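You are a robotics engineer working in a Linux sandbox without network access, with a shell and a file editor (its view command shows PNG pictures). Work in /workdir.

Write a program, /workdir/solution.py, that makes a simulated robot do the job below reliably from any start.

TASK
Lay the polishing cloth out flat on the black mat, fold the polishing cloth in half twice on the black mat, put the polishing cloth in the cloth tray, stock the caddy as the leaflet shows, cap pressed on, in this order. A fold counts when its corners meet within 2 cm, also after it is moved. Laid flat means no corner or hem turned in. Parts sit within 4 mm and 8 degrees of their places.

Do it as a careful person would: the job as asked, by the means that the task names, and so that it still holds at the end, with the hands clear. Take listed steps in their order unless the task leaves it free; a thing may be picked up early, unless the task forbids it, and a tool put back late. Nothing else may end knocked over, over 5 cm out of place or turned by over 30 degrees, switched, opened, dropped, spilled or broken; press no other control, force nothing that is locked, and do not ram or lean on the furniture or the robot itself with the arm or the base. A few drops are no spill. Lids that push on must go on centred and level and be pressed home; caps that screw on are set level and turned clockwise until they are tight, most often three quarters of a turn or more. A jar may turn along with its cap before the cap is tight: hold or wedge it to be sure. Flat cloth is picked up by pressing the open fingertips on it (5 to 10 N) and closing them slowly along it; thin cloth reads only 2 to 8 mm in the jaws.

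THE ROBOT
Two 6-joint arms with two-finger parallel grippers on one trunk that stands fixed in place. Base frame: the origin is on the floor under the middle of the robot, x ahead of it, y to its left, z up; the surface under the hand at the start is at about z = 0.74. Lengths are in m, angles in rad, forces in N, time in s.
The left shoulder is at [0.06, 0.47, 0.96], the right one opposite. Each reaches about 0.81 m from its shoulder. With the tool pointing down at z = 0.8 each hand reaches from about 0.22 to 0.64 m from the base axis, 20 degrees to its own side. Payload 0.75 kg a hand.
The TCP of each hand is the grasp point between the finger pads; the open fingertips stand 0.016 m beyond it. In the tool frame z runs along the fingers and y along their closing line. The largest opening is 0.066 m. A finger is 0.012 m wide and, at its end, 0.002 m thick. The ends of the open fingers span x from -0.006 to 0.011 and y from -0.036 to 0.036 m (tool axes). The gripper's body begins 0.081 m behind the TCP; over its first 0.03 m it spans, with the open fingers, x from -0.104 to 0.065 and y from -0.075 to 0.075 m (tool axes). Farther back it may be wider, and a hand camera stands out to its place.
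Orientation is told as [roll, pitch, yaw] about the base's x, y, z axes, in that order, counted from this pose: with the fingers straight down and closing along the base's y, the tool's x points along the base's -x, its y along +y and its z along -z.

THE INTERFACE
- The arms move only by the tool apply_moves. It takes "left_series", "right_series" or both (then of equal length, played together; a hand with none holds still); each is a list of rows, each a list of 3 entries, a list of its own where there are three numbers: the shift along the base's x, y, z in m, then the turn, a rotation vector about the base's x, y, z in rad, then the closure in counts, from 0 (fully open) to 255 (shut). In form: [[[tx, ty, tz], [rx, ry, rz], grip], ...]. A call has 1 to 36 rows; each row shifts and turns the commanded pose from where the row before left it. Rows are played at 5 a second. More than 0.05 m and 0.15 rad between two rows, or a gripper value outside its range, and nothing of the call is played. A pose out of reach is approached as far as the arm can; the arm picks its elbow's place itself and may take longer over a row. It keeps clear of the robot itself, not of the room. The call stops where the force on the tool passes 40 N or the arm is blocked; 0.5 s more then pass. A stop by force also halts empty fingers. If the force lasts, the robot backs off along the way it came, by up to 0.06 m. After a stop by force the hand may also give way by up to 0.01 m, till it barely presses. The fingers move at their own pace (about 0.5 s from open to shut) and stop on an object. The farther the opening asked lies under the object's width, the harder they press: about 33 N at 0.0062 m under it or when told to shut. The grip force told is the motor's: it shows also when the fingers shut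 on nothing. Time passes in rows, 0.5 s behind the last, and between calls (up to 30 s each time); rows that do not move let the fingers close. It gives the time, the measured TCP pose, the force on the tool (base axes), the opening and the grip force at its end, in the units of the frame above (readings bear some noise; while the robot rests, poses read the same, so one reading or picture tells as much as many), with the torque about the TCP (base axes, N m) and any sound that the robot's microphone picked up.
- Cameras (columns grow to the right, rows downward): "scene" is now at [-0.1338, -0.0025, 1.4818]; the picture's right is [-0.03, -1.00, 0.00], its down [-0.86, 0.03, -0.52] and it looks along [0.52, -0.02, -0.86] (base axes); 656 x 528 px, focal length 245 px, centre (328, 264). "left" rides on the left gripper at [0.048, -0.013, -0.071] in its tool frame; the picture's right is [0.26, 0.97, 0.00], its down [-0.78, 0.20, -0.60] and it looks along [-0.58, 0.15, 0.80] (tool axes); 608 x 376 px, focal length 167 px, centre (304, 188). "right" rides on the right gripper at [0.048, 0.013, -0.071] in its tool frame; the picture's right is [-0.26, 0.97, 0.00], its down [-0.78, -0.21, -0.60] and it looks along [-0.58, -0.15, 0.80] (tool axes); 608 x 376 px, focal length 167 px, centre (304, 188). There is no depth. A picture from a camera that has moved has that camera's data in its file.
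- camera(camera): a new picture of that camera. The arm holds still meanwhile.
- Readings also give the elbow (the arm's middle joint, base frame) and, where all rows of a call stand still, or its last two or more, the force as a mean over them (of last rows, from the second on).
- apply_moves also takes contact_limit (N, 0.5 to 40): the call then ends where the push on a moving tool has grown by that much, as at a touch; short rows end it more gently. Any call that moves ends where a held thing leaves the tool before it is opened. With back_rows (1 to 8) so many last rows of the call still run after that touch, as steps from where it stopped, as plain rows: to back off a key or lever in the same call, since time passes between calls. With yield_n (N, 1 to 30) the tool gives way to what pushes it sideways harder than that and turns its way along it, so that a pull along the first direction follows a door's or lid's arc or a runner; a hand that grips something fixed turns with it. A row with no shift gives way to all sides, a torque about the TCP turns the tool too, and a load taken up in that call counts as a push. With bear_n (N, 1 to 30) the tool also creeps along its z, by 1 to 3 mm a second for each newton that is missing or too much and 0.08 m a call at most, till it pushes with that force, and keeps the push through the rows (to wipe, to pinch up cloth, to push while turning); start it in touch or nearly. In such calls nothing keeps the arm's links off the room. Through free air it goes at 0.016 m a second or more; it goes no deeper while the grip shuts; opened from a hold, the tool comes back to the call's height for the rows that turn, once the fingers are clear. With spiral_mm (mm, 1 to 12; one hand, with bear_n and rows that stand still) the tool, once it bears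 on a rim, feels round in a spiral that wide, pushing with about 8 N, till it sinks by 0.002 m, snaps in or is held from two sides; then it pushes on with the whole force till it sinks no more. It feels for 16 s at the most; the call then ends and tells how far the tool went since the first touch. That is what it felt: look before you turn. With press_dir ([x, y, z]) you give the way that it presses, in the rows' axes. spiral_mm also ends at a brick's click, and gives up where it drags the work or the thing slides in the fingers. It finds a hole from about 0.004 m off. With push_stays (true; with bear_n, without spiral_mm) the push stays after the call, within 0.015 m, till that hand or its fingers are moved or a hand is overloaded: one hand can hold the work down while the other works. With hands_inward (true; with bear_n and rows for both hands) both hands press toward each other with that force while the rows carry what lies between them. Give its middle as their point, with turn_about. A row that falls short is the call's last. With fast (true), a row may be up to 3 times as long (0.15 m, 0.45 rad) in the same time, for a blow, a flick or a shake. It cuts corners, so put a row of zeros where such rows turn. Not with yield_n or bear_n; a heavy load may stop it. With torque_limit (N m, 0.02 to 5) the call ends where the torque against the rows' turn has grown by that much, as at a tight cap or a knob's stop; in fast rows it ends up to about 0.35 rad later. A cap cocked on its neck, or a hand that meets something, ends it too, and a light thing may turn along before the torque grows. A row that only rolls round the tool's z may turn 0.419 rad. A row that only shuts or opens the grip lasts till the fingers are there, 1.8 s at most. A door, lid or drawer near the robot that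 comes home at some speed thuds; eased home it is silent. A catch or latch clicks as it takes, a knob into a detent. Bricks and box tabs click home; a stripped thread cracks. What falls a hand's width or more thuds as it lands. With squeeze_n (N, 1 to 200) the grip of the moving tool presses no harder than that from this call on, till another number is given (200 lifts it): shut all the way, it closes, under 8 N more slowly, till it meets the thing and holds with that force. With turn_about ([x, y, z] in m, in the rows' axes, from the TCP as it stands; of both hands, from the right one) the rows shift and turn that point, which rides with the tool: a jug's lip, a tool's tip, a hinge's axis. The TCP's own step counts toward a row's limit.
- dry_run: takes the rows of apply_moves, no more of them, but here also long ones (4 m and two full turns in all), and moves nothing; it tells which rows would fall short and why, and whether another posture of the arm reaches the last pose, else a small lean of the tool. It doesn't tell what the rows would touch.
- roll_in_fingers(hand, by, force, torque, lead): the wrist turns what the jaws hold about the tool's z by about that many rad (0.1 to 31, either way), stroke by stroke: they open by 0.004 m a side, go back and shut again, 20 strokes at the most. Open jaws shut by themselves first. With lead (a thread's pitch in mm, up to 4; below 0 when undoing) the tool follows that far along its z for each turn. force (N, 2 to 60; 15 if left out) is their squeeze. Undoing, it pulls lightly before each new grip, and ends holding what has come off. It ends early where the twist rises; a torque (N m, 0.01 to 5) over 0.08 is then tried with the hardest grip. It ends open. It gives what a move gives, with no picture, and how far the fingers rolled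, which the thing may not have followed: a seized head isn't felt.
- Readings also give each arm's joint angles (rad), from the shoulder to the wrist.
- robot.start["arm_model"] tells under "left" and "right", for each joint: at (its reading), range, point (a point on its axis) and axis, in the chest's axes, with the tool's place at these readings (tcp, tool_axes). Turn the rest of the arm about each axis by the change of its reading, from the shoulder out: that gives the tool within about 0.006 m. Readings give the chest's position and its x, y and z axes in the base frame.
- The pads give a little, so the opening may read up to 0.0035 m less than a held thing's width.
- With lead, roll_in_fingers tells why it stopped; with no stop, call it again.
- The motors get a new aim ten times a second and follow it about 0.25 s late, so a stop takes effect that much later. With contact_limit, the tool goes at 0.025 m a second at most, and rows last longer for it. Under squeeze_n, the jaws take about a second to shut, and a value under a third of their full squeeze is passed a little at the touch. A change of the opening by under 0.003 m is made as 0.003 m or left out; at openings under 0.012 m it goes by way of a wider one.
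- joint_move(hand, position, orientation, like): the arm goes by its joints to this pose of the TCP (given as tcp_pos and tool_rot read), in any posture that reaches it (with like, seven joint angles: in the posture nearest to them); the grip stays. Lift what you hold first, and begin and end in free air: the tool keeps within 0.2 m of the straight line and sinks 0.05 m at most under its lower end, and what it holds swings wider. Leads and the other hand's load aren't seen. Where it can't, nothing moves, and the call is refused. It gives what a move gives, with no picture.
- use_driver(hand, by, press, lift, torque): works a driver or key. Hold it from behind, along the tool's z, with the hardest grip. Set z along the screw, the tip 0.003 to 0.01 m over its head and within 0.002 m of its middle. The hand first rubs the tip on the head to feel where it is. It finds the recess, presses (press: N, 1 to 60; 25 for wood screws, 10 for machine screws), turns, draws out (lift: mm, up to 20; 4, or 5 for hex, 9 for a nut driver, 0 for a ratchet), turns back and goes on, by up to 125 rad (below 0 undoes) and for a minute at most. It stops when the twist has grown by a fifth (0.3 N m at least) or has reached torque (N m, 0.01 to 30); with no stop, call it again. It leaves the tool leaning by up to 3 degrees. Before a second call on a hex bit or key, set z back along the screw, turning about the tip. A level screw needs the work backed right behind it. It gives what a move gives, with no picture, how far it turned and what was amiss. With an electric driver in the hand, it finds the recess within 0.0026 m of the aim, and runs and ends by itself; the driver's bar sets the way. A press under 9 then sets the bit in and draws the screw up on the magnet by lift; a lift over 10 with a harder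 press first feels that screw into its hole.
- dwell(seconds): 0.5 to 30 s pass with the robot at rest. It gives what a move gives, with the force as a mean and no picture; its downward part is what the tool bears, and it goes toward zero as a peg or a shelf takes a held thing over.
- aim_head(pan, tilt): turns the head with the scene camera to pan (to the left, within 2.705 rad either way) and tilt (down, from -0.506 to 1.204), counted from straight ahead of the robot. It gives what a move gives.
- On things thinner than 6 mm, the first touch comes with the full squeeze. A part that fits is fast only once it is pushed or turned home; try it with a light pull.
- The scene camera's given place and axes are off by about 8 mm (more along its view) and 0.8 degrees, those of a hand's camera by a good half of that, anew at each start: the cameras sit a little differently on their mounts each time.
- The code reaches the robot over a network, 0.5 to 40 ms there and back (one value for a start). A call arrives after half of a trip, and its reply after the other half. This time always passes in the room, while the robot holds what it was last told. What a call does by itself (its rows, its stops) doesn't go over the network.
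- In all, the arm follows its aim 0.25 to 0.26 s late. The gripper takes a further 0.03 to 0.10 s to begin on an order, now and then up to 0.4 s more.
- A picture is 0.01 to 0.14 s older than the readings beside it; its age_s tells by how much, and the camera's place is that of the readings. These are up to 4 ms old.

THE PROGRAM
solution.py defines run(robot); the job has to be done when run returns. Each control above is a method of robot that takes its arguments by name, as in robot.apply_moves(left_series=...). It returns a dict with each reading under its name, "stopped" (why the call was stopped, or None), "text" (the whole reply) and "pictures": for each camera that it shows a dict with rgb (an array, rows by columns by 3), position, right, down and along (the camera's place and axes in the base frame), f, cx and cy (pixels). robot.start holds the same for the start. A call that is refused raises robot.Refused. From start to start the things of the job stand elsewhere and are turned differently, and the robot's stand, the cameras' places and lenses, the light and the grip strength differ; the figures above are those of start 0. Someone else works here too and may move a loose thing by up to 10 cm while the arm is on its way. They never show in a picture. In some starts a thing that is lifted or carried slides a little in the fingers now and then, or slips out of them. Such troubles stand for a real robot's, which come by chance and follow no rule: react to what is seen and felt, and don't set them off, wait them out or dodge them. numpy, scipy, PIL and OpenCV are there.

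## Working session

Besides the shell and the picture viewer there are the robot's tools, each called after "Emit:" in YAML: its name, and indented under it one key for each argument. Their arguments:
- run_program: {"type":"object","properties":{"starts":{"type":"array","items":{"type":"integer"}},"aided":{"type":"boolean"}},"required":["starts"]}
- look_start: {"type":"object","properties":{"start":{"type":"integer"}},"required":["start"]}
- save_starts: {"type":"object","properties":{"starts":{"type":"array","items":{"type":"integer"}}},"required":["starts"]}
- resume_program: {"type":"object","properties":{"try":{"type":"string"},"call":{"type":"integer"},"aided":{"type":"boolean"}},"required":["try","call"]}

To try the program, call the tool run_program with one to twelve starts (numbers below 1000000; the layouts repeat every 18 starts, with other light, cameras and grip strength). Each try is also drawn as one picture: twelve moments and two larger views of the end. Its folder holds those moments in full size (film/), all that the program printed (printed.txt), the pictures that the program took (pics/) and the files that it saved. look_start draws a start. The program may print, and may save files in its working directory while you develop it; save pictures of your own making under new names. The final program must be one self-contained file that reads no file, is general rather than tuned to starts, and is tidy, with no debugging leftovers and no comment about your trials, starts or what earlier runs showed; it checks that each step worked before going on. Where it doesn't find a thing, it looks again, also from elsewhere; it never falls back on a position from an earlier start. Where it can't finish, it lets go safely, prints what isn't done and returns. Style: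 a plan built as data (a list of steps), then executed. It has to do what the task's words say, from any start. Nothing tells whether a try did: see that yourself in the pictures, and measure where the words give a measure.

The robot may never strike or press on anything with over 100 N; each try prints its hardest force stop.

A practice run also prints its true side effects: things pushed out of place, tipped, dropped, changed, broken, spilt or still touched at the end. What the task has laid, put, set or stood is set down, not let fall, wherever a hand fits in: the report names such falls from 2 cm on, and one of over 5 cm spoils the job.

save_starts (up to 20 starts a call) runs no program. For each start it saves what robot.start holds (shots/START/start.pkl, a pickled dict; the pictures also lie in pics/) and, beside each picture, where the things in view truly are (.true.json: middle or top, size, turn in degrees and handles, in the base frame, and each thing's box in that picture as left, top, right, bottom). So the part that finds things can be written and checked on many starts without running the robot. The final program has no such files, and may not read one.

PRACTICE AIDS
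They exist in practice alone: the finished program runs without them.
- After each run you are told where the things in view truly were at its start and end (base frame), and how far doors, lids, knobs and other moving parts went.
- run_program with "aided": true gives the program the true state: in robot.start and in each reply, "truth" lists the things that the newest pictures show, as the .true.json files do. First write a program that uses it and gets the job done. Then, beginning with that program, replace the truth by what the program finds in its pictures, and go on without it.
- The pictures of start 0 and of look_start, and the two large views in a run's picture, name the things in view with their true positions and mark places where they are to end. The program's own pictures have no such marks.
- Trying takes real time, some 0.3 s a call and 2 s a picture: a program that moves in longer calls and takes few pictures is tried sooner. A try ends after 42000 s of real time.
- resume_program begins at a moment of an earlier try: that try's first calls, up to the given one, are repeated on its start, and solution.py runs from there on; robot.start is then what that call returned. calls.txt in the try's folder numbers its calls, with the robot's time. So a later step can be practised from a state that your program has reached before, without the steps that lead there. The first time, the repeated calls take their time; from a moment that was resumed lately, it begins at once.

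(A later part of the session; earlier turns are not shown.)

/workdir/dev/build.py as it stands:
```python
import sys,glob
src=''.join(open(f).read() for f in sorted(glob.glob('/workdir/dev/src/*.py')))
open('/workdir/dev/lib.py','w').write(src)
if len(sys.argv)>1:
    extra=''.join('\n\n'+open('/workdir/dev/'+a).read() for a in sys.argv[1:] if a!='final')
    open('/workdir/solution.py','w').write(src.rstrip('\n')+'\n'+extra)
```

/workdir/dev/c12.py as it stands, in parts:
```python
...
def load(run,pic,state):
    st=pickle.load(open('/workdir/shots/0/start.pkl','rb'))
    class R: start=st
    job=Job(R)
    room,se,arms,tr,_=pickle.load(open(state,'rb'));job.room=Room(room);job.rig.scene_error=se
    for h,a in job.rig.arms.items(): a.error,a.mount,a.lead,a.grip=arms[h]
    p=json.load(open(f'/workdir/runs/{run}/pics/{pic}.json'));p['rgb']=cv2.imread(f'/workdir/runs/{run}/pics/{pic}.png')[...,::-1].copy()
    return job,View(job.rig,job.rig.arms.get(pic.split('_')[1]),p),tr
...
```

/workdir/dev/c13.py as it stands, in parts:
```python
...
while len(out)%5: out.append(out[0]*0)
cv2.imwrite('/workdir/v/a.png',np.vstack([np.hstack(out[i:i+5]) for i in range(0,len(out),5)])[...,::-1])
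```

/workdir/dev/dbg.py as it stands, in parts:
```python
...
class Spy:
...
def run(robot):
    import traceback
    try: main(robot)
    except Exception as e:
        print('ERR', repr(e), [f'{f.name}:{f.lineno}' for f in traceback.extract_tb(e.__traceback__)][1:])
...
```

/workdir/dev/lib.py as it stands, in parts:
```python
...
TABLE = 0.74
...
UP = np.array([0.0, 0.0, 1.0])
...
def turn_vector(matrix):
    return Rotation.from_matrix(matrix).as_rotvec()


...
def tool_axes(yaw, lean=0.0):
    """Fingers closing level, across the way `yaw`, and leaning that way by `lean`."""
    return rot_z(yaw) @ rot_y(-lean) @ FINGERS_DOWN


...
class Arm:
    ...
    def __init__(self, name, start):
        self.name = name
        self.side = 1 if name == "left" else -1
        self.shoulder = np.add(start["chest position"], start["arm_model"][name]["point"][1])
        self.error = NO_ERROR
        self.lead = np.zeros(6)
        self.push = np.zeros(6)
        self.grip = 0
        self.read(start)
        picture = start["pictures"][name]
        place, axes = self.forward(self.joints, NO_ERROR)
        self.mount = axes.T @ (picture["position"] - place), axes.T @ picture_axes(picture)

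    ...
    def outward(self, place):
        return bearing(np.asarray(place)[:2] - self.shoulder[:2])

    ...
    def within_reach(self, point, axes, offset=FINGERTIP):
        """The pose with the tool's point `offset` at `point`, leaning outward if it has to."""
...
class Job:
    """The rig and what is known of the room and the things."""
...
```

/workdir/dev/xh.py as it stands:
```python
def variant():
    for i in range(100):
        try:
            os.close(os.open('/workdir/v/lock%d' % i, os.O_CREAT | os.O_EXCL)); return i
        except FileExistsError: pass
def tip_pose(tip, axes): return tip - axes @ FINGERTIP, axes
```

Emit:
run_program:
  starts: [1,3,4,7,9,13]
  aided: true

```text
start 1: the program ran to its end; ended at 171 s after 117 calls; force stops 0; side effects: none; picture: runs/017_start1/film.png
truly, at the start (base frame, m): polishing cloth middle [0.363, 0.262, 0.742], its own corners [[0.219, 0.43, 0.741], [0.197, 0.129, 0.738], [0.5, 0.102, 0.744], [0.522, 0.401, 0.741]], 100% lying open; black mat top [0.455, -0.05, 0.742], turned -90.0 degrees; cloth tray top [0.397, -0.404, 0.744], turned -90.0 degrees; cleaning caddy middle [0.551, 0.267, 0.756], turned -114.0 degrees; dropper bottle middle [0.555, -0.472, 0.78], turned 18.0 degrees; dust blower middle [0.697, -0.512, 0.797], turned 58.0 degrees; swab tube middle [0.541, -0.601, 0.78], turned 134.0 degrees; dropper cap middle [0.569, -0.357, 0.75], turned -67.0 degrees; cloth tray middle [0.397, -0.404, 0.752], turned -90.0 degrees
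truly, at the end (base frame, m): polishing cloth middle [0.414, 0.014, 0.743], its own corners [[0.309, 0.21, 0.741], [0.224, -0.079, 0.741], [0.511, -0.173, 0.744], [0.598, 0.115, 0.743]], 100% lying open; black mat top [0.455, -0.05, 0.742], turned -90.0 degrees; cloth tray top [0.397, -0.404, 0.744], turned -90.0 degrees; cleaning caddy middle [0.551, 0.267, 0.756], turned -114.0 degrees; dropper bottle middle [0.555, -0.472, 0.78], turned 18.0 degrees; dust blower middle [0.697, -0.512, 0.797], turned 58.0 degrees; swab tube middle [0.541, -0.601, 0.78], turned 134.0 degrees; dropper cap middle [0.569, -0.357, 0.75], turned -67.0 degrees; cloth tray middle [0.397, -0.404, 0.752], turned -90.0 degrees
mode 1
look 37 no 0 open 1.0 0.758 edges [304, 302, 304, 300] 0.0894 [369, 259]
  slide edge 1 [-56, 316, 67, -315] share 0.70 [14, 14]
  stroke [6, 9] [8, 2] [('r', [2, 1, 5], [1, 3, -2]), ('l', [2, 3, 6], [-2, 6, 9])] 
look 55 flat 0 open 1.0 0.747 edges [303, 303, 302, 300] 0.0900 [409, 74]
  slide edge 1 [-9, 139, 25, -120] share 1.00 [14, 14]
  stroke [6, 1] [2, 3] [('l', [2, 170, 2], [-1, 5, 6]), ('r', [-19, 73, 3], [4, 5, 1])] 
look 73 flat 0 open 1.0 0.746 edges [303, 302, 303, 300] 0.0901 [416, 60]
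  slide edge 1 [-3, 125, 24, -107] share 1.00 [14, 14]
  stroke [4, 6] [2, 3] [('l', [0, 174, 2], [0, 1, 4]), ('r', [-24, 65, 3], [3, 3, 1])] 
look 89 flat 0 open 1.0 0.746 edges [303, 303, 303, 300] 0.0900 [418, 53]
  slide edge 1 [1, 118, 20, -97] share 1.00 [14, 14]
  stroke [2, 4] [2, 3] [('l', [0, 158, 2], [-1, 4, 6]), ('r', [-25, 56, 3], [3, 4, 3])] 
look 103 flat 0 open 1.0 0.746 edges [303, 301, 302, 300] 0.0898 [419, 44]
  slide edge 1 [0, 110, 19, -88] share 1.00 [14, 14]
  stroke [4, 5] [2, 3] [('l', [1, 114, 2], [-1, 7, 6]), ('r', [-17, 34, 3], [2, 4, 4])] 
look 117 flat 0 open 1.0 0.746 edges [304, 301, 302, 301] 0.0899 [413, 13]

start 3: the program ran to its end; ended at 112 s after 77 calls; force stops 0; side effects: none; picture: runs/017_start3/film.png
truly, at the start (base frame, m): polishing cloth middle [0.396, 0.272, 0.743], its own corners [[0.224, 0.409, 0.741], [0.261, 0.109, 0.743], [0.56, 0.15, 0.751], [0.527, 0.436, 0.741]], 100% lying open; black mat top [0.455, -0.05, 0.742], turned -90.0 degrees; cloth tray top [0.388, -0.415, 0.744], turned -90.0 degrees; cleaning caddy middle [0.555, 0.283, 0.756], turned -100.0 degrees; dropper bottle middle [0.709, -0.347, 0.78], turned -117.0 degrees; dust blower middle [0.411, -0.589, 0.797], turned 131.0 degrees; swab tube middle [0.656, -0.523, 0.78], turned -160.0 degrees; dropper cap middle [0.55, -0.29, 0.75], turned 29.0 degrees; cloth tray middle [0.388, -0.415, 0.752], turned -90.0 degrees
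truly, at the end (base frame, m): polishing cloth middle [0.422, -0.051, 0.743], its own corners [[0.266, 0.106, 0.743], [0.271, -0.197, 0.743], [0.569, -0.201, 0.744], [0.567, 0.101, 0.743]], 100% lying open; black mat top [0.455, -0.05, 0.742], turned -90.0 degrees; cloth tray top [0.388, -0.415, 0.744], turned -90.0 degrees; cleaning caddy middle [0.555, 0.283, 0.756], turned -100.0 degrees; dropper bottle middle [0.709, -0.347, 0.78], turned -117.0 degrees; dust blower middle [0.411, -0.589, 0.797], turned 131.0 degrees; swab tube middle [0.656, -0.523, 0.78], turned -160.0 degrees; dropper cap middle [0.55, -0.29, 0.75], turned 29.0 degrees; cloth tray middle [0.388, -0.415, 0.752], turned -90.0 degrees
mode 0
look 37 flat 0 open 1.0 0.779 edges [304, 302, 302, 288] 0.0920 [399, 272]
  slide edge 1 [-34, 332, 27, -322] share 0.55 [14, 14]
  stroke [4, 5] [6, 2] [('r', [-1, 3, 4], [2, 4, 4]), ('l', [1, 5, 5], [-4, 5, 7])] 
look 50 flat 0 open 1.0 0.766 edges [299, 303, 300, 296] 0.0906 [400, 99]
  slide edge 1 [-29, 151, 21, -152] share 1.00 [14, 14]
  stroke [3, 5] [3, 6] [('l', [7, 1, 5], [0, -1, 7]), ('r', [-6, 8, 4], [6, 4, 5])] 
look 66 flat 0 open 1.0 0.747 edges [304, 302, 294, 299] 0.0889 [407, -51]
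  slide edge 2 [-18, 1, 18, -1] share 1.00 [14, 14]
  stroke [4, 5] [4, 3] [('r', [-4, 4, 4], [-6, -3, 7]), ('l', [-3, -5, 3], [-2, 0, 11])] 
look 77 flat 1 open 1.0 0.745 edges [301, 303, 298, 302] 0.0894 [420, -50]

start 4: the program ran to its end; ended at 165 s after 108 calls; force stops 1, the hardest at 52 N; side effects: none; picture: runs/017_start4/film.png
truly, at the start (base frame, m): polishing cloth middle [0.359, 0.364, 0.74], its own corners [[0.184, 0.476, 0.708], [0.245, 0.184, 0.741], [0.538, 0.256, 0.742], [0.463, 0.548, 0.741]], 100% lying open; black mat top [0.455, -0.05, 0.742], turned -90.0 degrees; cloth tray top [0.405, -0.406, 0.744], turned -100.0 degrees; cleaning caddy middle [0.551, 0.295, 0.756], turned 95.0 degrees; dropper bottle middle [0.582, -0.495, 0.78], turned 120.0 degrees; dust blower middle [0.616, -0.421, 0.797], turned -32.0 degrees; swab tube middle [0.551, -0.568, 0.78], turned 48.0 degrees; dropper cap middle [0.608, -0.346, 0.75], turned 62.0 degrees; cloth tray middle [0.405, -0.406, 0.752], turned -100.0 degrees
truly, at the end (base frame, m): polishing cloth middle [0.433, -0.088, 0.747], its own corners [[0.264, 0.02, 0.743], [0.35, -0.138, 0.743], [0.592, -0.191, 0.744], [0.491, 0.083, 0.743]], 73% lying open; black mat top [0.455, -0.05, 0.742], turned -90.0 degrees; cloth tray top [0.405, -0.406, 0.744], turned -100.0 degrees; cleaning caddy middle [0.553, 0.162, 0.757], turned -146.0 degrees; dropper bottle middle [0.582, -0.495, 0.78], turned 120.0 degrees; dust blower middle [0.616, -0.421, 0.797], turned -32.0 degrees; swab tube middle [0.551, -0.568, 0.78], turned 48.0 degrees; dropper cap middle [0.608, -0.346, 0.75], turned 62.0 degrees; cloth tray middle [0.405, -0.406, 0.752], turned -100.0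 degrees
mode 1
look 37 no 0 open 1.0 0.744 edges [290, 300, 302, 301] 0.0863 [362, 371]
  slide edge 1 [-43, 419, 82, -415] share 0.80 [14, 34]
   [call 46 stopped: stopped in row 3 (left hand): the force on the tool passed its limit at 52 N (the readings are from after the stop); the commanded pose is now the mea]
  stroke [4, 4] [28, 2] [('r', [2, 194, 23], [-2, -6, 0]), ('l', [8, 255, 2], [2, -1, 5])] stopped in row 3 (left hand): the force on the tool passed its limit at 52 N (the readings are from after the stop); the commanded pose is now the measured one
look 51 no 0 open 0.8 0.773 edges [297, 286, 274, 202] 0.0703 [375, 308]
  slide edge 1 [-35, 366, 61, -330] share 0.75 [14, 14]
   [call 57 stopped: stopped in row 1 (left hand): the arm was blocked; the commanded pose is now the measured one]
  stroke [6, 5] [4, 0] [('r', [-5, 179, 2], [-2, -5, 0]), ('l', [50, 254, 3], [0, 0, 3])] stopped in row 1 (left hand): the arm was blocked; the commanded pose is now the measured one
look 62 no 0 open 0.57 0.776 edges [248, 246, 247, 163] 0.0487 [398, 287]
  slide edge 1 [-1, 363, 54, -288] share 0.75 [14, 62]
  stroke [5, 7] [4, 2] [('r', [3, -3, 1], [1, 4, 0]), ('l', [-1, -2, 7], [-4, 6, 8])] 
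look 76 no 0 open 0.55 0.78 edges [181, 157, 241, 260] 0.0484 [444, 38]
  slide edge 1 [43, 167, 35, -94] share 0.85 [14, 14]
  stroke [5, 6] [3, 4] [('l', [2, 0, 7], [1, 1, 11]), ('r', [0, 3, 3], [6, 5, 5])] 
look 92 no 1 open 0.74 0.775 edges [236, 179, 244, 293] 0.0642 [433, -85]
  slide edge 1 [29, 37, 32, 15] share 0.00 [14, 14]
  stroke [4] [2] [('r', [-5, 15, 2], [3, 5, 3])] 
look 108 no 1 open 0.73 0.772 edges [236, 180, 248, 292] 0.0641 [433, -85]

start 7: the program ran to its end; ended at 123 s after 84 calls; force stops 0; side effects: none; picture: runs/017_start7/film.png
truly, at the start (base frame, m): polishing cloth middle [0.383, 0.274, 0.742], its own corners [[0.263, 0.46, 0.741], [0.201, 0.164, 0.74], [0.495, 0.096, 0.744], [0.547, 0.388, 0.775]], 100% lying open; black mat top [0.455, -0.05, 0.742], turned -90.0 degrees; cloth tray top [0.373, -0.416, 0.744], turned -93.0 degrees; cleaning caddy middle [0.571, 0.316, 0.756], turned 100.0 degrees; dropper bottle middle [0.59, -0.338, 0.78], turned 133.0 degrees; dust blower middle [0.572, -0.589, 0.797], turned -32.0 degrees; swab tube middle [0.599, -0.509, 0.78], turned -102.0 degrees; dropper cap middle [0.652, -0.345, 0.75], turned -81.0 degrees; cloth tray middle [0.373, -0.416, 0.752], turned -93.0 degrees
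truly, at the end (base frame, m): polishing cloth middle [0.421, -0.049, 0.743], its own corners [[0.267, 0.111, 0.743], [0.263, -0.191, 0.743], [0.563, -0.203, 0.744], [0.569, 0.099, 0.743]], 100% lying open; black mat top [0.455, -0.05, 0.742], turned -90.0 degrees; cloth tray top [0.373, -0.416, 0.744], turned -93.0 degrees; cleaning caddy middle [0.571, 0.316, 0.756], turned 100.0 degrees; dropper bottle middle [0.59, -0.338, 0.78], turned 133.0 degrees; dust blower middle [0.572, -0.589, 0.797], turned -32.0 degrees; swab tube middle [0.599, -0.509, 0.78], turned -102.0 degrees; dropper cap middle [0.652, -0.345, 0.75], turned -81.0 degrees; cloth tray middle [0.373, -0.416, 0.752], turned -93.0 degrees
mode 0
look 37 no 0 open 1.0 0.775 edges [295, 302, 302, 298] 0.0913 [397, 282]
  slide edge 1 [-34, 330, 37, -331] share 0.70 [14, 14]
  stroke [5, 6] [16, 3] [('r', [-1, 3, 4], [2, 6, 3]), ('l', [5, 4, 6], [1, 0, 6])] 
look 53 flat 0 open 1.0 0.744 edges [304, 302, 301, 302] 0.0904 [438, 96]
  slide edge 1 [21, 157, 4, -129] share 1.00 [14, 14]
  stroke [6, 6] [3, 3] [('l', [10, 6, 6], [1, -1, 6]), ('r', [-5, 6, 3], [3, 4, 4])] 
look 68 flat 0 open 1.0 0.748 edges [303, 300, 298, 301] 0.0893 [412, -44]
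  slide edge 2 [-22, 5, 20, -4] share 1.00 [14, 14]
  stroke [5, 1] [3, 4] [('r', [-7, 4, 3], [-6, -2, 8]), ('l', [-1, -2, 4], [-6, 3, 6])] 
look 84 flat 1 open 1.0 0.746 edges [302, 302, 300, 302] 0.0897 [426, -43]

start 9: the program ran to its end; ended at 159 s after 107 calls; force stops 5, the hardest at 45 N; side effects: none; picture: runs/017_start9/film.png
truly, at the start (base frame, m): polishing cloth middle [0.35, 0.335, 0.74], its own corners [[0.223, 0.517, 0.741], [0.19, 0.22, 0.706], [0.468, 0.161, 0.743], [0.521, 0.458, 0.741]], 100% lying open; black mat top [0.455, -0.05, 0.742], turned -90.0 degrees; cloth tray top [0.394, -0.402, 0.744], turned -95.0 degrees; cleaning caddy middle [0.578, 0.24, 0.756], turned -138.0 degrees; dropper bottle middle [0.579, -0.333, 0.78], turned -178.0 degrees; dust blower middle [0.579, -0.467, 0.797], turned 62.0 degrees; swab tube middle [0.652, -0.556, 0.78], turned -134.0 degrees; dropper cap middle [0.582, -0.547, 0.75], turned -125.0 degrees; cloth tray middle [0.394, -0.402, 0.752], turned -95.0 degrees
truly, at the end (base frame, m): polishing cloth middle [0.365, 0.315, 0.741], its own corners [[0.234, 0.493, 0.741], [0.192, 0.193, 0.736], [0.478, 0.161, 0.741], [0.534, 0.441, 0.741]], 100% lying open; black mat top [0.455, -0.05, 0.742], turned -90.0 degrees; cloth tray top [0.394, -0.402, 0.744], turned -95.0 degrees; cleaning caddy middle [0.578, 0.24, 0.756], turned -138.0 degrees; dropper bottle middle [0.579, -0.333, 0.78], turned -178.0 degrees; dust blower middle [0.579, -0.467, 0.797], turned 62.0 degrees; swab tube middle [0.652, -0.556, 0.78], turned -134.0 degrees; dropper cap middle [0.582, -0.547, 0.75], turned -125.0 degrees; cloth tray middle [0.394, -0.402, 0.752], turned -95.0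 degrees
, [-1, 259, 20], [1, 4, 0]), ('l', [5, 272, 1], [1, 0, 6])] stopped in row 7 (left hand): the force on the tool passed its limit at 42 N (the readings are from after the stop); the commanded pose is now the measured one
look 50 no 0 open 1.0 0.746 edges [304, 303, 288, 296] 0.0869 [357, 324]
  slide edge 1 [-51, 383, 75, -378] share 0.80 [14, 14]
   [call 58 stopped: stopped in row 7 (left hand): the force on the tool passed its limit at 43 N (the readings are from after the stop); the commanded pose is now the mea]
  stroke [5, 6] [31, 0] [('r', [1, 252, 12], [2, 4, -1]), ('l', [7, 272, 1], [0, -1, 6])] stopped in row 7 (left hand): the force on the tool passed its limit at 43 N (the readings are from after the stop); the commanded pose is now the measured one
look 63 no 0 open 1.0 0.753 edges [305, 302, 283, 285] 0.0863 [362, 317]
  slide edge 1 [-47, 379, 74, -371] share 0.80 [14, 14]
   [call 71 stopped: stopped in row 7 (left hand): the force on the tool passed its limit at 43 N (the readings are from after the stop); the commanded pose is now the mea]
  stroke [5, 4] [27, 0] [('r', [-2, 252, 14], [2, 4, -1]), ('l', [8, 272, 1], [1, 0, 6])] stopped in row 7 (left hand): the force on the tool passed its limit at 43 N (the readings are from after the stop); the commanded pose is now the measured one
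look 76 no 0 open 1.0 0.753 edges [304, 302, 290, 286] 0.0875 [365, 315]
  slide edge 1 [-48, 377, 68, -368] share 0.75 [14, 14]
   [call 86 stopped: stopped in row 6 (left hand): the force on the tool passed its limit at 45 N (the readings are from after the stop); the commanded pose is now the mea]
  stroke [4, 6] [28, 0] [('r', [-1, 244, 14], [1, 5, 0]), ('l', [5, 255, 1], [0, 0, 6])] stopped in row 6 (left hand): the force on the tool passed its limit at 45 N (the readings are from after the stop); the commanded pose is now the measured one
look 91 no 0 open 1.0 0.749 edges [303, 302, 288, 288] 0.0877 [365, 314]
  slide edge 1 [-49, 378, 69, -368] share 0.75 [14, 14]
   [call 102 stopped: stopped in row 7 (left hand): the force on the tool passed its limit at 45 N (the readings are from after the stop); the commanded pose is now the mea]
  stroke [6, 4] [27, 0] [('r', [4, 228, 11], [1, 5, 2]), ('l', [8, 255, 1], [1, 0, 5])] stopped in row 7 (left hand): the force on the tool passed its limit at 45 N (the readings are from after the stop); the commanded pose is now the measured one
look 107 no 0 open 1.0 0.755 edges [304, 303, 288, 286] 0.0876 [366, 313]

start 13: the program ran to its end; ended at 168 s after 115 calls; force stops 2, the hardest at 46 N; side effects: none; picture: runs/017_start13/film.png
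truly, at the start (base frame, m): polishing cloth middle [0.355, 0.367, 0.74], its own corners [[0.24, 0.557, 0.741], [0.191, 0.264, 0.702], [0.462, 0.185, 0.742], [0.533, 0.479, 0.741]], 100% lying open; black mat top [0.455, -0.05, 0.742], turned -90.0 degrees; cloth tray top [0.408, -0.308, 0.745], turned 87.0 degrees; cleaning caddy middle [0.537, 0.284, 0.756], turned -101.0 degrees; dropper bottle middle [0.512, -0.464, 0.78], turned 158.0 degrees; dust blower middle [0.656, -0.552, 0.797], turned 6.0 degrees; swab tube middle [0.441, -0.505, 0.78], turned -87.0 degrees; dropper cap middle [0.684, -0.435, 0.75], turned 91.0 degrees; cloth tray middle [0.408, -0.308, 0.753], turned 87.0 degrees
truly, at the end (base frame, m): polishing cloth middle [0.412, -0.02, 0.743], its own corners [[0.251, 0.133, 0.743], [0.261, -0.168, 0.743], [0.561, -0.167, 0.743], [0.555, 0.132, 0.746]], 100% lying open; black mat top [0.455, -0.05, 0.742], turned -90.0 degrees; cloth tray top [0.408, -0.308, 0.745], turned 87.0 degrees; cleaning caddy middle [0.537, 0.284, 0.756], turned -101.0 degrees; dropper bottle middle [0.512, -0.464, 0.78], turned 158.0 degrees; dust blower middle [0.656, -0.552, 0.797], turned 6.0 degrees; swab tube middle [0.441, -0.505, 0.78], turned -87.0 degrees; dropper cap middle [0.684, -0.435, 0.75], turned 91.0 degrees; cloth tray middle [0.408, -0.308, 0.753], turned 87.0 degrees
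mode 1
look 37 no 0 open 1.0 0.743 edges [303, 300, 285, 302] 0.0863 [346, 374]
  slide edge 1 [-51, 383, 84, -382] share 0.00 [18, 14]
  stroke [4] [1] [('l', [3, 11, -1], [-3, 9, 17])] 
look 51 no 0 open 1.0 0.764 edges [303, 303, 287, 276] 0.0840 [354, 323]
  slide edge 1 [-53, 342, 73, -328] share 0.90 [18, 14]
   [call 62 stopped: stopped in row 9 (left hand): the force on the tool passed its limit at 43 N (the readings are from after the stop); the commanded pose is now the mea]
  stroke [0, 5] [31, 0] [('r', [-2, 225, 30], [1, 5, -1]), ('l', [41, 278, 2], [6, -1, 4])] stopped in row 9 (left hand): the force on the tool passed its limit at 43 N (the readings are from after the stop); the commanded pose is now the measured one
look 67 no 0 open 0.92 0.764 edges [286, 304, 290, 250] 0.0782 [376, 297]
  slide edge 1 [-47, 317, 55, -293] share 0.80 [18, 14]
   [call 78 stopped: stopped in row 8 (left hand): the force on the tool passed its limit at 46 N (the readings are from after the stop); the commanded pose is now the mea]
  stroke [1, -1] [20, 2] [('r', [-1, 179, 17], [-2, -5, 1]), ('l', [37, 246, 1], [4, -3, 4])] stopped in row 8 (left hand): the force on the tool passed its limit at 46 N (the readings are from after the stop); the commanded pose is now the measured one
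look 83 no 0 open 0.81 0.768 edges [273, 303, 298, 230] 0.0713 [404, 283]
  slide edge 1 [-23, 299, 41, -262] share 0.70 [14, 14]
  stroke [4, 5] [4, 2] [('r', [1, -1, 3], [0, 4, 3]), ('l', [2, 0, 5], [2, -1, 9])] 
look 98 no 0 open 0.96 0.769 edges [258, 301, 298, 297] 0.0841 [403, 78]
  slide edge 1 [-27, 88, 40, -82] share 1.00 [14, 14]
  stroke [4, 6] [2, 4] [('l', [1, -1, 3], [0, 7, 10]), ('r', [1, -2, 3], [-5, -3, 4])] 
look 115 flat 1 open 1.0 0.748 edges [304, 301, 300, 299] 0.0893 [408, -10]
```

```bash
cd /workdir; sed -n '60,72p' runs/017_start1/calls.txt | cut -c1-260; echo; sed -n '54,59p' runs/017_start9/calls.txt | cut -c1-260; ls runs/017_start9 runs/017_start9/film; python3 dev/sheet.py 017_start4 0 999 3 scene
```

```text
60 83.5 s apply_moves
61 84.8 s apply_moves
62 86.2 s apply_moves
63 87.7 s apply_moves
64 89.2 s apply_moves
65 90.8 s apply_moves
66 91.8 s apply_moves
67 92.5 s apply_moves
68 93.4 s apply_moves
69 95.1 s apply_moves
70 96.3 s apply_moves
71 97.6 s apply_moves
72 101.8 s apply_moves

54 70.9 s apply_moves
55 71.8 s apply_moves
56 73.4 s apply_moves
57 74.8 s apply_moves
58 76.6 s apply_moves
59 77.5 s apply_moves
runs/017_start9:
calls.txt
film
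film.png
pics
printed.txt
solution.py
state107.pkl
state37.pkl
state50.pkl
state63.pkl
state76.pkl
state91.pkl

runs/017_start9/film:
00_0s.png
01_17s.png
02_32s.png
03_46s.png
04_62s.png
05_73s.png
06_85s.png
07_97s.png
08_113s.png
09_132s.png
10_148s.png
11_159s.png
8
```

View /workdir/runs/017_start9/film.png

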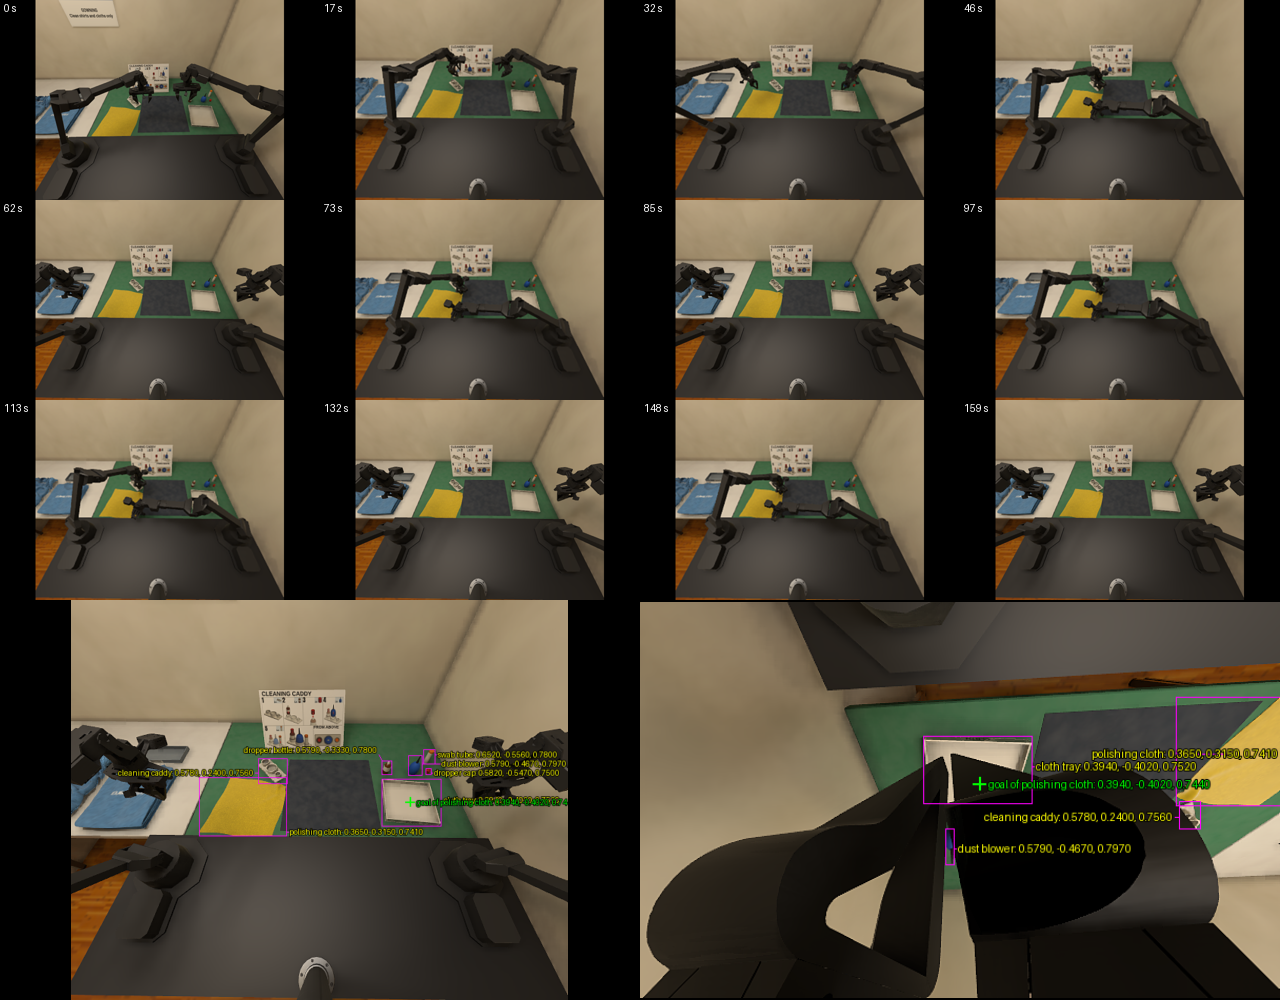

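```bash
cd /workdir; cat > dev/x12.py <<'E'
def main(robot):
    job = Job(Spy(robot)); rig = job.rig
    first = True
    for arm in (rig.right,):
      for y in (-0.2, 0.0, 0.06, 0.12, 0.17, 0.21):
        out = []
        for x in (0.235, 0.25, 0.265, 0.28, 0.30, 0.33):
            p = np.array([x, y * -arm.side, TABLE + .002])
            try: goal = arm.within_reach(p, tool_axes(arm.outward(p)))
            except Failed: out.append('reach'); continue
            now = arm.pose
            rows = [[(goal[0] + .15 * UP - now[0]).tolist(), turn_vector(goal[1] @ now[1].T).tolist(), 0], [[0, 0, -.15], [0, 0, 0], 0]]
            r = robot.dry_run(**{arm.name + '_series': rows})
            t = r['text']
            if first or (y == 0.17 and x == .235): print(t[:600]); first = False
            import re
            m = re.findall(r'(\d\.\d+) m', t)
            out.append(('%.2f:' % np.arccos(-goal[1][2, 2])) + ('ok' if not m else '/'.join(m[:2])))
        print(y, out)
E
python3 dev/build.py dbg.py xh.py x12.py
```

```text
(no output)
```

Emit:
run_program:
  starts: [9]
  aided: true

```text
start 9: the program ran to its end; ended at 0 s after 36 calls; force stops 0; side effects: none; picture: runs/018_start9/film.png
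truly, at the start (base frame, m): polishing cloth middle [0.35, 0.335, 0.74], its own corners [[0.223, 0.517, 0.741], [0.19, 0.22, 0.706], [0.468, 0.161, 0.743], [0.521, 0.458, 0.741]], 100% lying open; black mat top [0.455, -0.05, 0.742], turned -90.0 degrees; cloth tray top [0.394, -0.402, 0.744], turned -95.0 degrees; cleaning caddy middle [0.578, 0.24, 0.756], turned -138.0 degrees; dropper bottle middle [0.579, -0.333, 0.78], turned -178.0 degrees; dust blower middle [0.579, -0.467, 0.797], turned 62.0 degrees; swab tube middle [0.652, -0.556, 0.78], turned -134.0 degrees; dropper cap middle [0.582, -0.547, 0.75], turned -125.0 degrees; cloth tray middle [0.394, -0.402, 0.752], turned -95.0 degrees
truly, at the end (base frame, m): polishing cloth middle [0.35, 0.335, 0.74], its own corners [[0.223, 0.517, 0.741], [0.19, 0.22, 0.706], [0.468, 0.161, 0.743], [0.521, 0.458, 0.741]], 100% lying open; black mat top [0.455, -0.05, 0.742], turned -90.0 degrees; cloth tray top [0.394, -0.402, 0.744], turned -95.0 degrees; cleaning caddy middle [0.578, 0.24, 0.756], turned -138.0 degrees; dropper bottle middle [0.579, -0.333, 0.78], turned -178.0 degrees; dust blower middle [0.579, -0.467, 0.797], turned 62.0 degrees; swab tube middle [0.652, -0.556, 0.78], turned -134.0 degrees; dropper cap middle [0.582, -0.547, 0.75], turned -125.0 degrees; cloth tray middle [0.394, -0.402, 0.752], turned -95.0 degrees
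right hand would fall short: row 2 (row 2: the arm would meet the robot's body; short by 0.03 m and 0.0 rad; no clear posture reaches the last pose from here; it does with the tool turned by [-0.227, 0.14, 0.0] rad about the base axes)
-0.2 ['0.00:0.03', '0.00:ok', '0.00:ok', '0.00:ok', '0.00:ok', '0.00:ok']
0.0 ['0.00:0.038', '0.00:ok', '0.00:ok', '0.00:ok', '0.00:0.022', '0.00:0.035']
0.06 ['0.00:0.038', '0.00:0.016', '0.00:0.041', '0.00:0.08', '0.00:0.092', '0.03:0.101']
0.12 ['0.12:0.074', '0.15:0.079', '0.18:0.079', '0.21:0.08', '0.24:0.119', '0.30:0.13']
right hand would fall short: row 2 (row 2: the arm would meet the robot's body; short by 0.053 m and 0.0 rad; no clear posture reaches the last pose from here)
0.17 ['0.36:0.053', '0.39:0.091', '0.42:0.093', '0.45:0.098', '0.48:0.101', '0.54:0.146']
0.21 ['0.60:0.062', '0.63:0.044', '0.66:0.023', '0.69:ok', '0.75:ok', '0.87:0.086']
```

```bash
cd /workdir; cat > dev/x12.py <<'E'
def main(robot):
    import re
    job = Job(Spy(robot)); rig = job.rig
    arm = rig.right
    for spin in (0, 0.8, -0.8, 1.57, -1.57):
      print('spin', spin)
      for y in (-0.2, 0.0, 0.12, 0.17, 0.2):
        out = []
        for x in (0.235, 0.25, 0.265, 0.28, 0.30):
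            p = np.array([x, y * -arm.side, TABLE + .002])
            try:
                goal = arm.within_reach(p, tool_axes(arm.outward(p) + spin)); up = arm.within_reach(p + [0.03, -0.06, .12], goal[1])
            except Failed: out.append('reach'); continue
            rows = [[(b[0] - a[0]).tolist(), turn_vector(b[1] @ a[1].T).tolist(), 255] for a, b in ((arm.pose, up), (up, goal))]
            t = robot.dry_run(**{arm.name + '_series': rows})['text']
            m = re.findall(r'row 2: ([^;]*); short by (\d\.\d+) m', t)
            out.append('ok' if not m else ('B' if 'body' in m[0][0] else m[0][0][:12]) + m[0][1][2:])
        print(' ', y, *out)
E
python3 dev/build.py dbg.py xh.py x12.py
```

```text
(no output)
```

Emit:
run_program:
  starts: [9]

```text
start 9: the program ran to its end; ended at 1 s after 125 calls; force stops 0; side effects: none; picture: runs/019_start9/film.png
truly, at the start (base frame, m): polishing cloth middle [0.35, 0.335, 0.74], its own corners [[0.223, 0.517, 0.741], [0.19, 0.22, 0.706], [0.468, 0.161, 0.743], [0.521, 0.458, 0.741]], 100% lying open; black mat top [0.455, -0.05, 0.742], turned -90.0 degrees; cloth tray top [0.394, -0.402, 0.744], turned -95.0 degrees; cleaning caddy middle [0.578, 0.24, 0.756], turned -138.0 degrees; dropper bottle middle [0.579, -0.333, 0.78], turned -178.0 degrees; dust blower middle [0.579, -0.467, 0.797], turned 62.0 degrees; swab tube middle [0.652, -0.556, 0.78], turned -134.0 degrees; dropper cap middle [0.582, -0.547, 0.75], turned -125.0 degrees; cloth tray middle [0.394, -0.402, 0.752], turned -95.0 degrees
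truly, at the end (base frame, m): polishing cloth middle [0.35, 0.335, 0.74], its own corners [[0.223, 0.517, 0.741], [0.19, 0.22, 0.706], [0.468, 0.161, 0.743], [0.521, 0.458, 0.741]], 100% lying open; black mat top [0.455, -0.05, 0.742], turned -90.0 degrees; cloth tray top [0.394, -0.402, 0.744], turned -95.0 degrees; cleaning caddy middle [0.578, 0.24, 0.756], turned -138.0 degrees; dropper bottle middle [0.579, -0.333, 0.78], turned -178.0 degrees; dust blower middle [0.579, -0.467, 0.797], turned 62.0 degrees; swab tube middle [0.652, -0.556, 0.78], turned -134.0 degrees; dropper cap middle [0.582, -0.547, 0.75], turned -125.0 degrees; cloth tray middle [0.394, -0.402, 0.752], turned -95.0 degrees
spin 0
  -0.2 B02 ok ok ok ok
  0.0 B027 ok ok ok ok
  0.12 B033 ok ok ok ok
  0.17 B044 B011 ok ok ok
  0.2 B053 B021 B011 ok ok
spin 0.8
  -0.2 B019 ok ok ok ok
  0.0 B023 ok ok ok ok
  0.12 B029 ok ok ok ok
  0.17 B04 B02 ok ok ok
  0.2 B049 B036 B014 ok ok
spin -0.8
  -0.2 ok ok ok ok ok
  0.0 ok ok ok ok ok
  0.12 ok ok ok ok ok
  0.17 B016 ok ok ok ok
  0.2 B03 B012 ok ok ok
spin 1.57
  -0.2 ok ok ok ok ok
  0.0 ok ok ok ok ok
  0.12 ok ok ok ok ok
  0.17 ok ok ok ok ok
  0.2 ok ok ok B004 ok
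spin -1.57
  -0.2 ok ok ok ok ok
  0.0 ok ok ok ok ok
  0.12 ok ok ok ok ok
  0.17 ok ok ok ok ok
  0.2 B01 ok ok ok ok
```

```bash
cd /workdir
python3 dev/sheet.py 017_start4 38 70 3 scene; ls runs/017_start4/pics | grep scene | tr '\n' ' '
```

```text
2
000_scene.json 000_scene.png 003_scene.json 003_scene.png 042_scene.json 042_scene.png 060_scene.json 060_scene.png 074_scene.json 074_scene.png 092_scene.json 092_scene.png 112_scene.json 112_scene.png 130_scene.json 130_scene.png 
```

```bash
cd /workdir; cat > dev/zl.py <<'E'
import sys,glob,cv2,numpy as np,os,json
# zl.py run[,run] i j [cols]: scene pictures (index i..j among scene pics, 0 = first after survey) cropped to cloth start + mat
d=sys.argv[1];lo,hi=int(sys.argv[2]),int(sys.argv[3]);cols=int(sys.argv[4]) if len(sys.argv)>4 else 3
fs=[f for r in d.split(',') for f in sorted(glob.glob(f'/workdir/runs/{r}/pics/*scene.png'),key=lambda f:int(os.path.basename(f).split('_')[0]))[2:][lo:hi]]
ims=[];W,H=(560,300) if cols<=3 else (420,225)
for f in fs:
    im=cv2.imread(f);j=json.load(open(f[:-3]+'json'));s=j['f']/245
    c=np.array([0.40,0.14,0.76])-j['position'];z=c@j['along'];u=int(328+j['f']*(c@j['right'])/z);v=int(264+j['f']*(c@j['down'])/z)
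    w,h=int(118*s),int(63*s);im=im[max(v-h,0):v+h,max(u-w,0):u+w]
    im=cv2.resize(im,(W,H),interpolation=cv2.INTER_CUBIC)
    cv2.putText(im,f.split('/')[3][9:]+':'+os.path.basename(f)[:3],(4,16),0,0.5,(0,0,255),2);ims.append(im)
while len(ims)%cols: ims.append(np.zeros((H,W,3),np.uint8))
cv2.imwrite('/workdir/v/a.png',np.vstack([np.hstack(ims[i:i+cols]) for i in range(0,len(ims),cols)]));print(len(fs))
E
python3 dev/zl.py 017_start4,017_start13 0 6
```

```text
12
```

View /workdir/v/a.png

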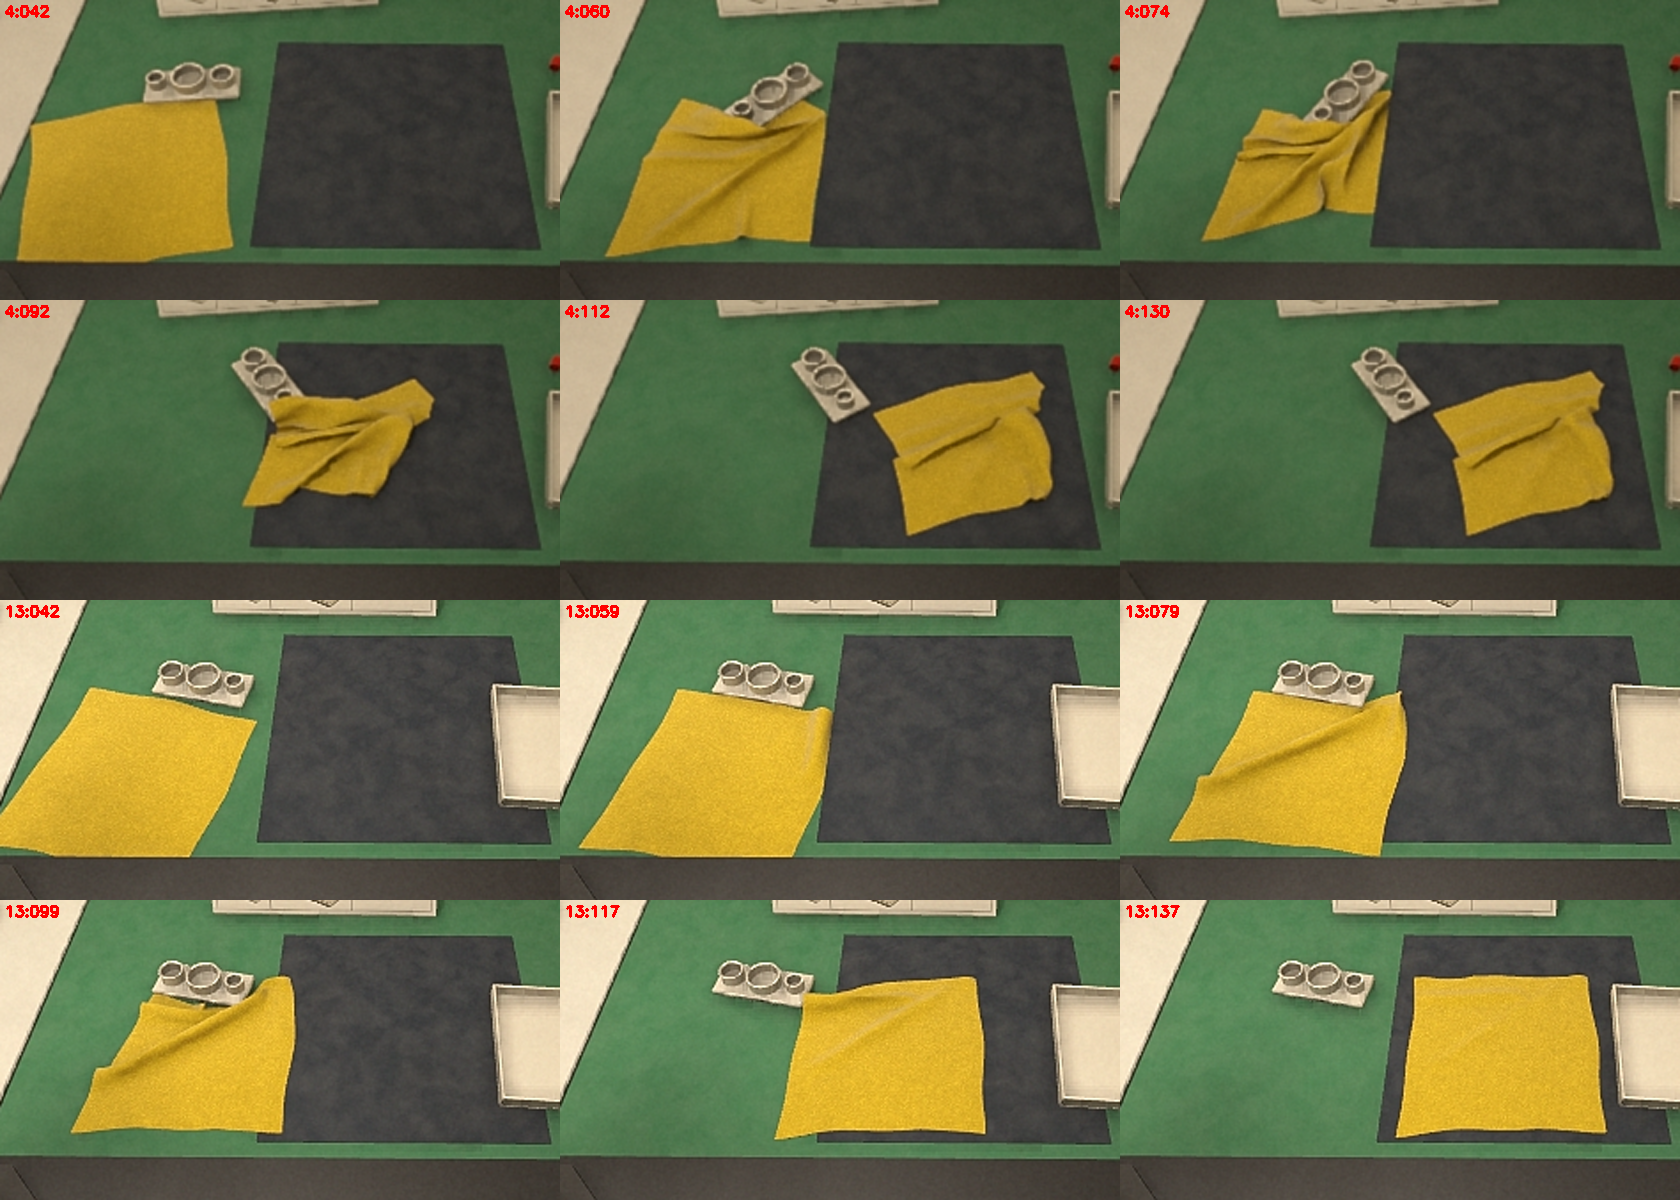

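```bash
cd /workdir; python3 dev/zl.py 012_start13,012_start9,015_start9,015_start6,015_start12,009_start8 0 2 4
```

```text
11
```

View /workdir/v/a.png

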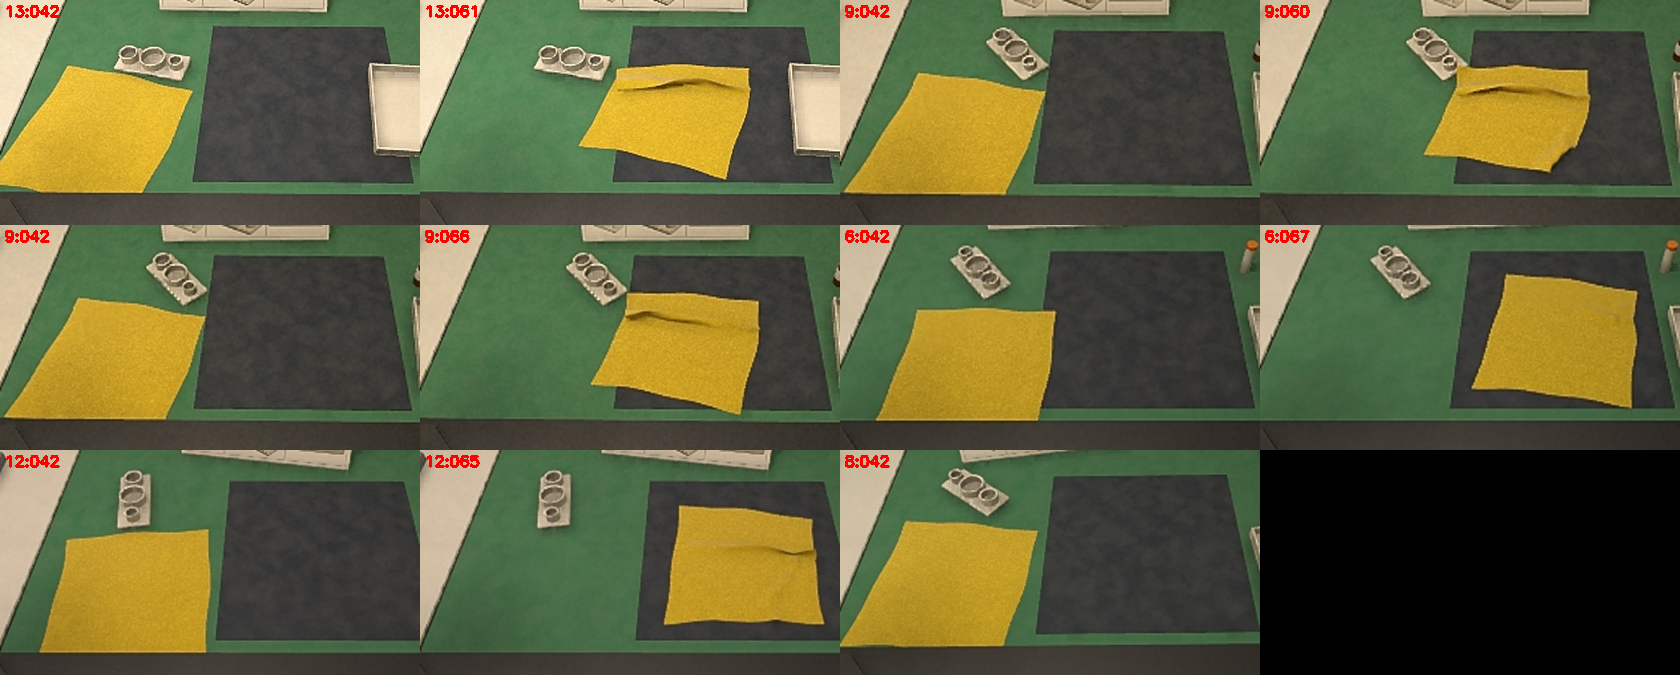

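```bash
cd /workdir; python3 dev/zl.py 012_start2,015_start2 0 3 3; python3 - <<'E'
import json
for s in (0,2,17):
    d=json.load(open(f'/workdir/shots/{s}/pics/000_scene.true.json'));d=d if isinstance(d,list) else d['things']
    print([ (t['own_corners'],t['lies_open']) for t in d if 'cloth' in t['name'] and 'own_corners' in t])
E
cp v/a.png v/b.png; python3 - <<'E'
import cv2,glob,numpy as np
a=cv2.imread('/workdir/v/b.png')
fs=sorted(glob.glob('/workdir/runs/015_start2/pics/*left.png'))
ims=[cv2.resize(cv2.imread(f)[::-1,::-1],(840,520)) for f in (fs[7],fs[8])]
cv2.imwrite('/workdir/v/a.png',np.vstack([a,np.hstack(ims)]))
E
```

```text
6
[([[0.311, 0.366, 0.741], [0.277, 0.201, 0.745], [0.458, 0.208, 0.755], [0.456, 0.375, 0.741]], 0.37)]
[([[0.311, 0.366, 0.741], [0.277, 0.201, 0.745], [0.458, 0.208, 0.755], [0.456, 0.375, 0.741]], 0.37)]
[([[0.311, 0.366, 0.741], [0.277, 0.201, 0.745], [0.458, 0.208, 0.755], [0.456, 0.375, 0.741]], 0.37)]
```

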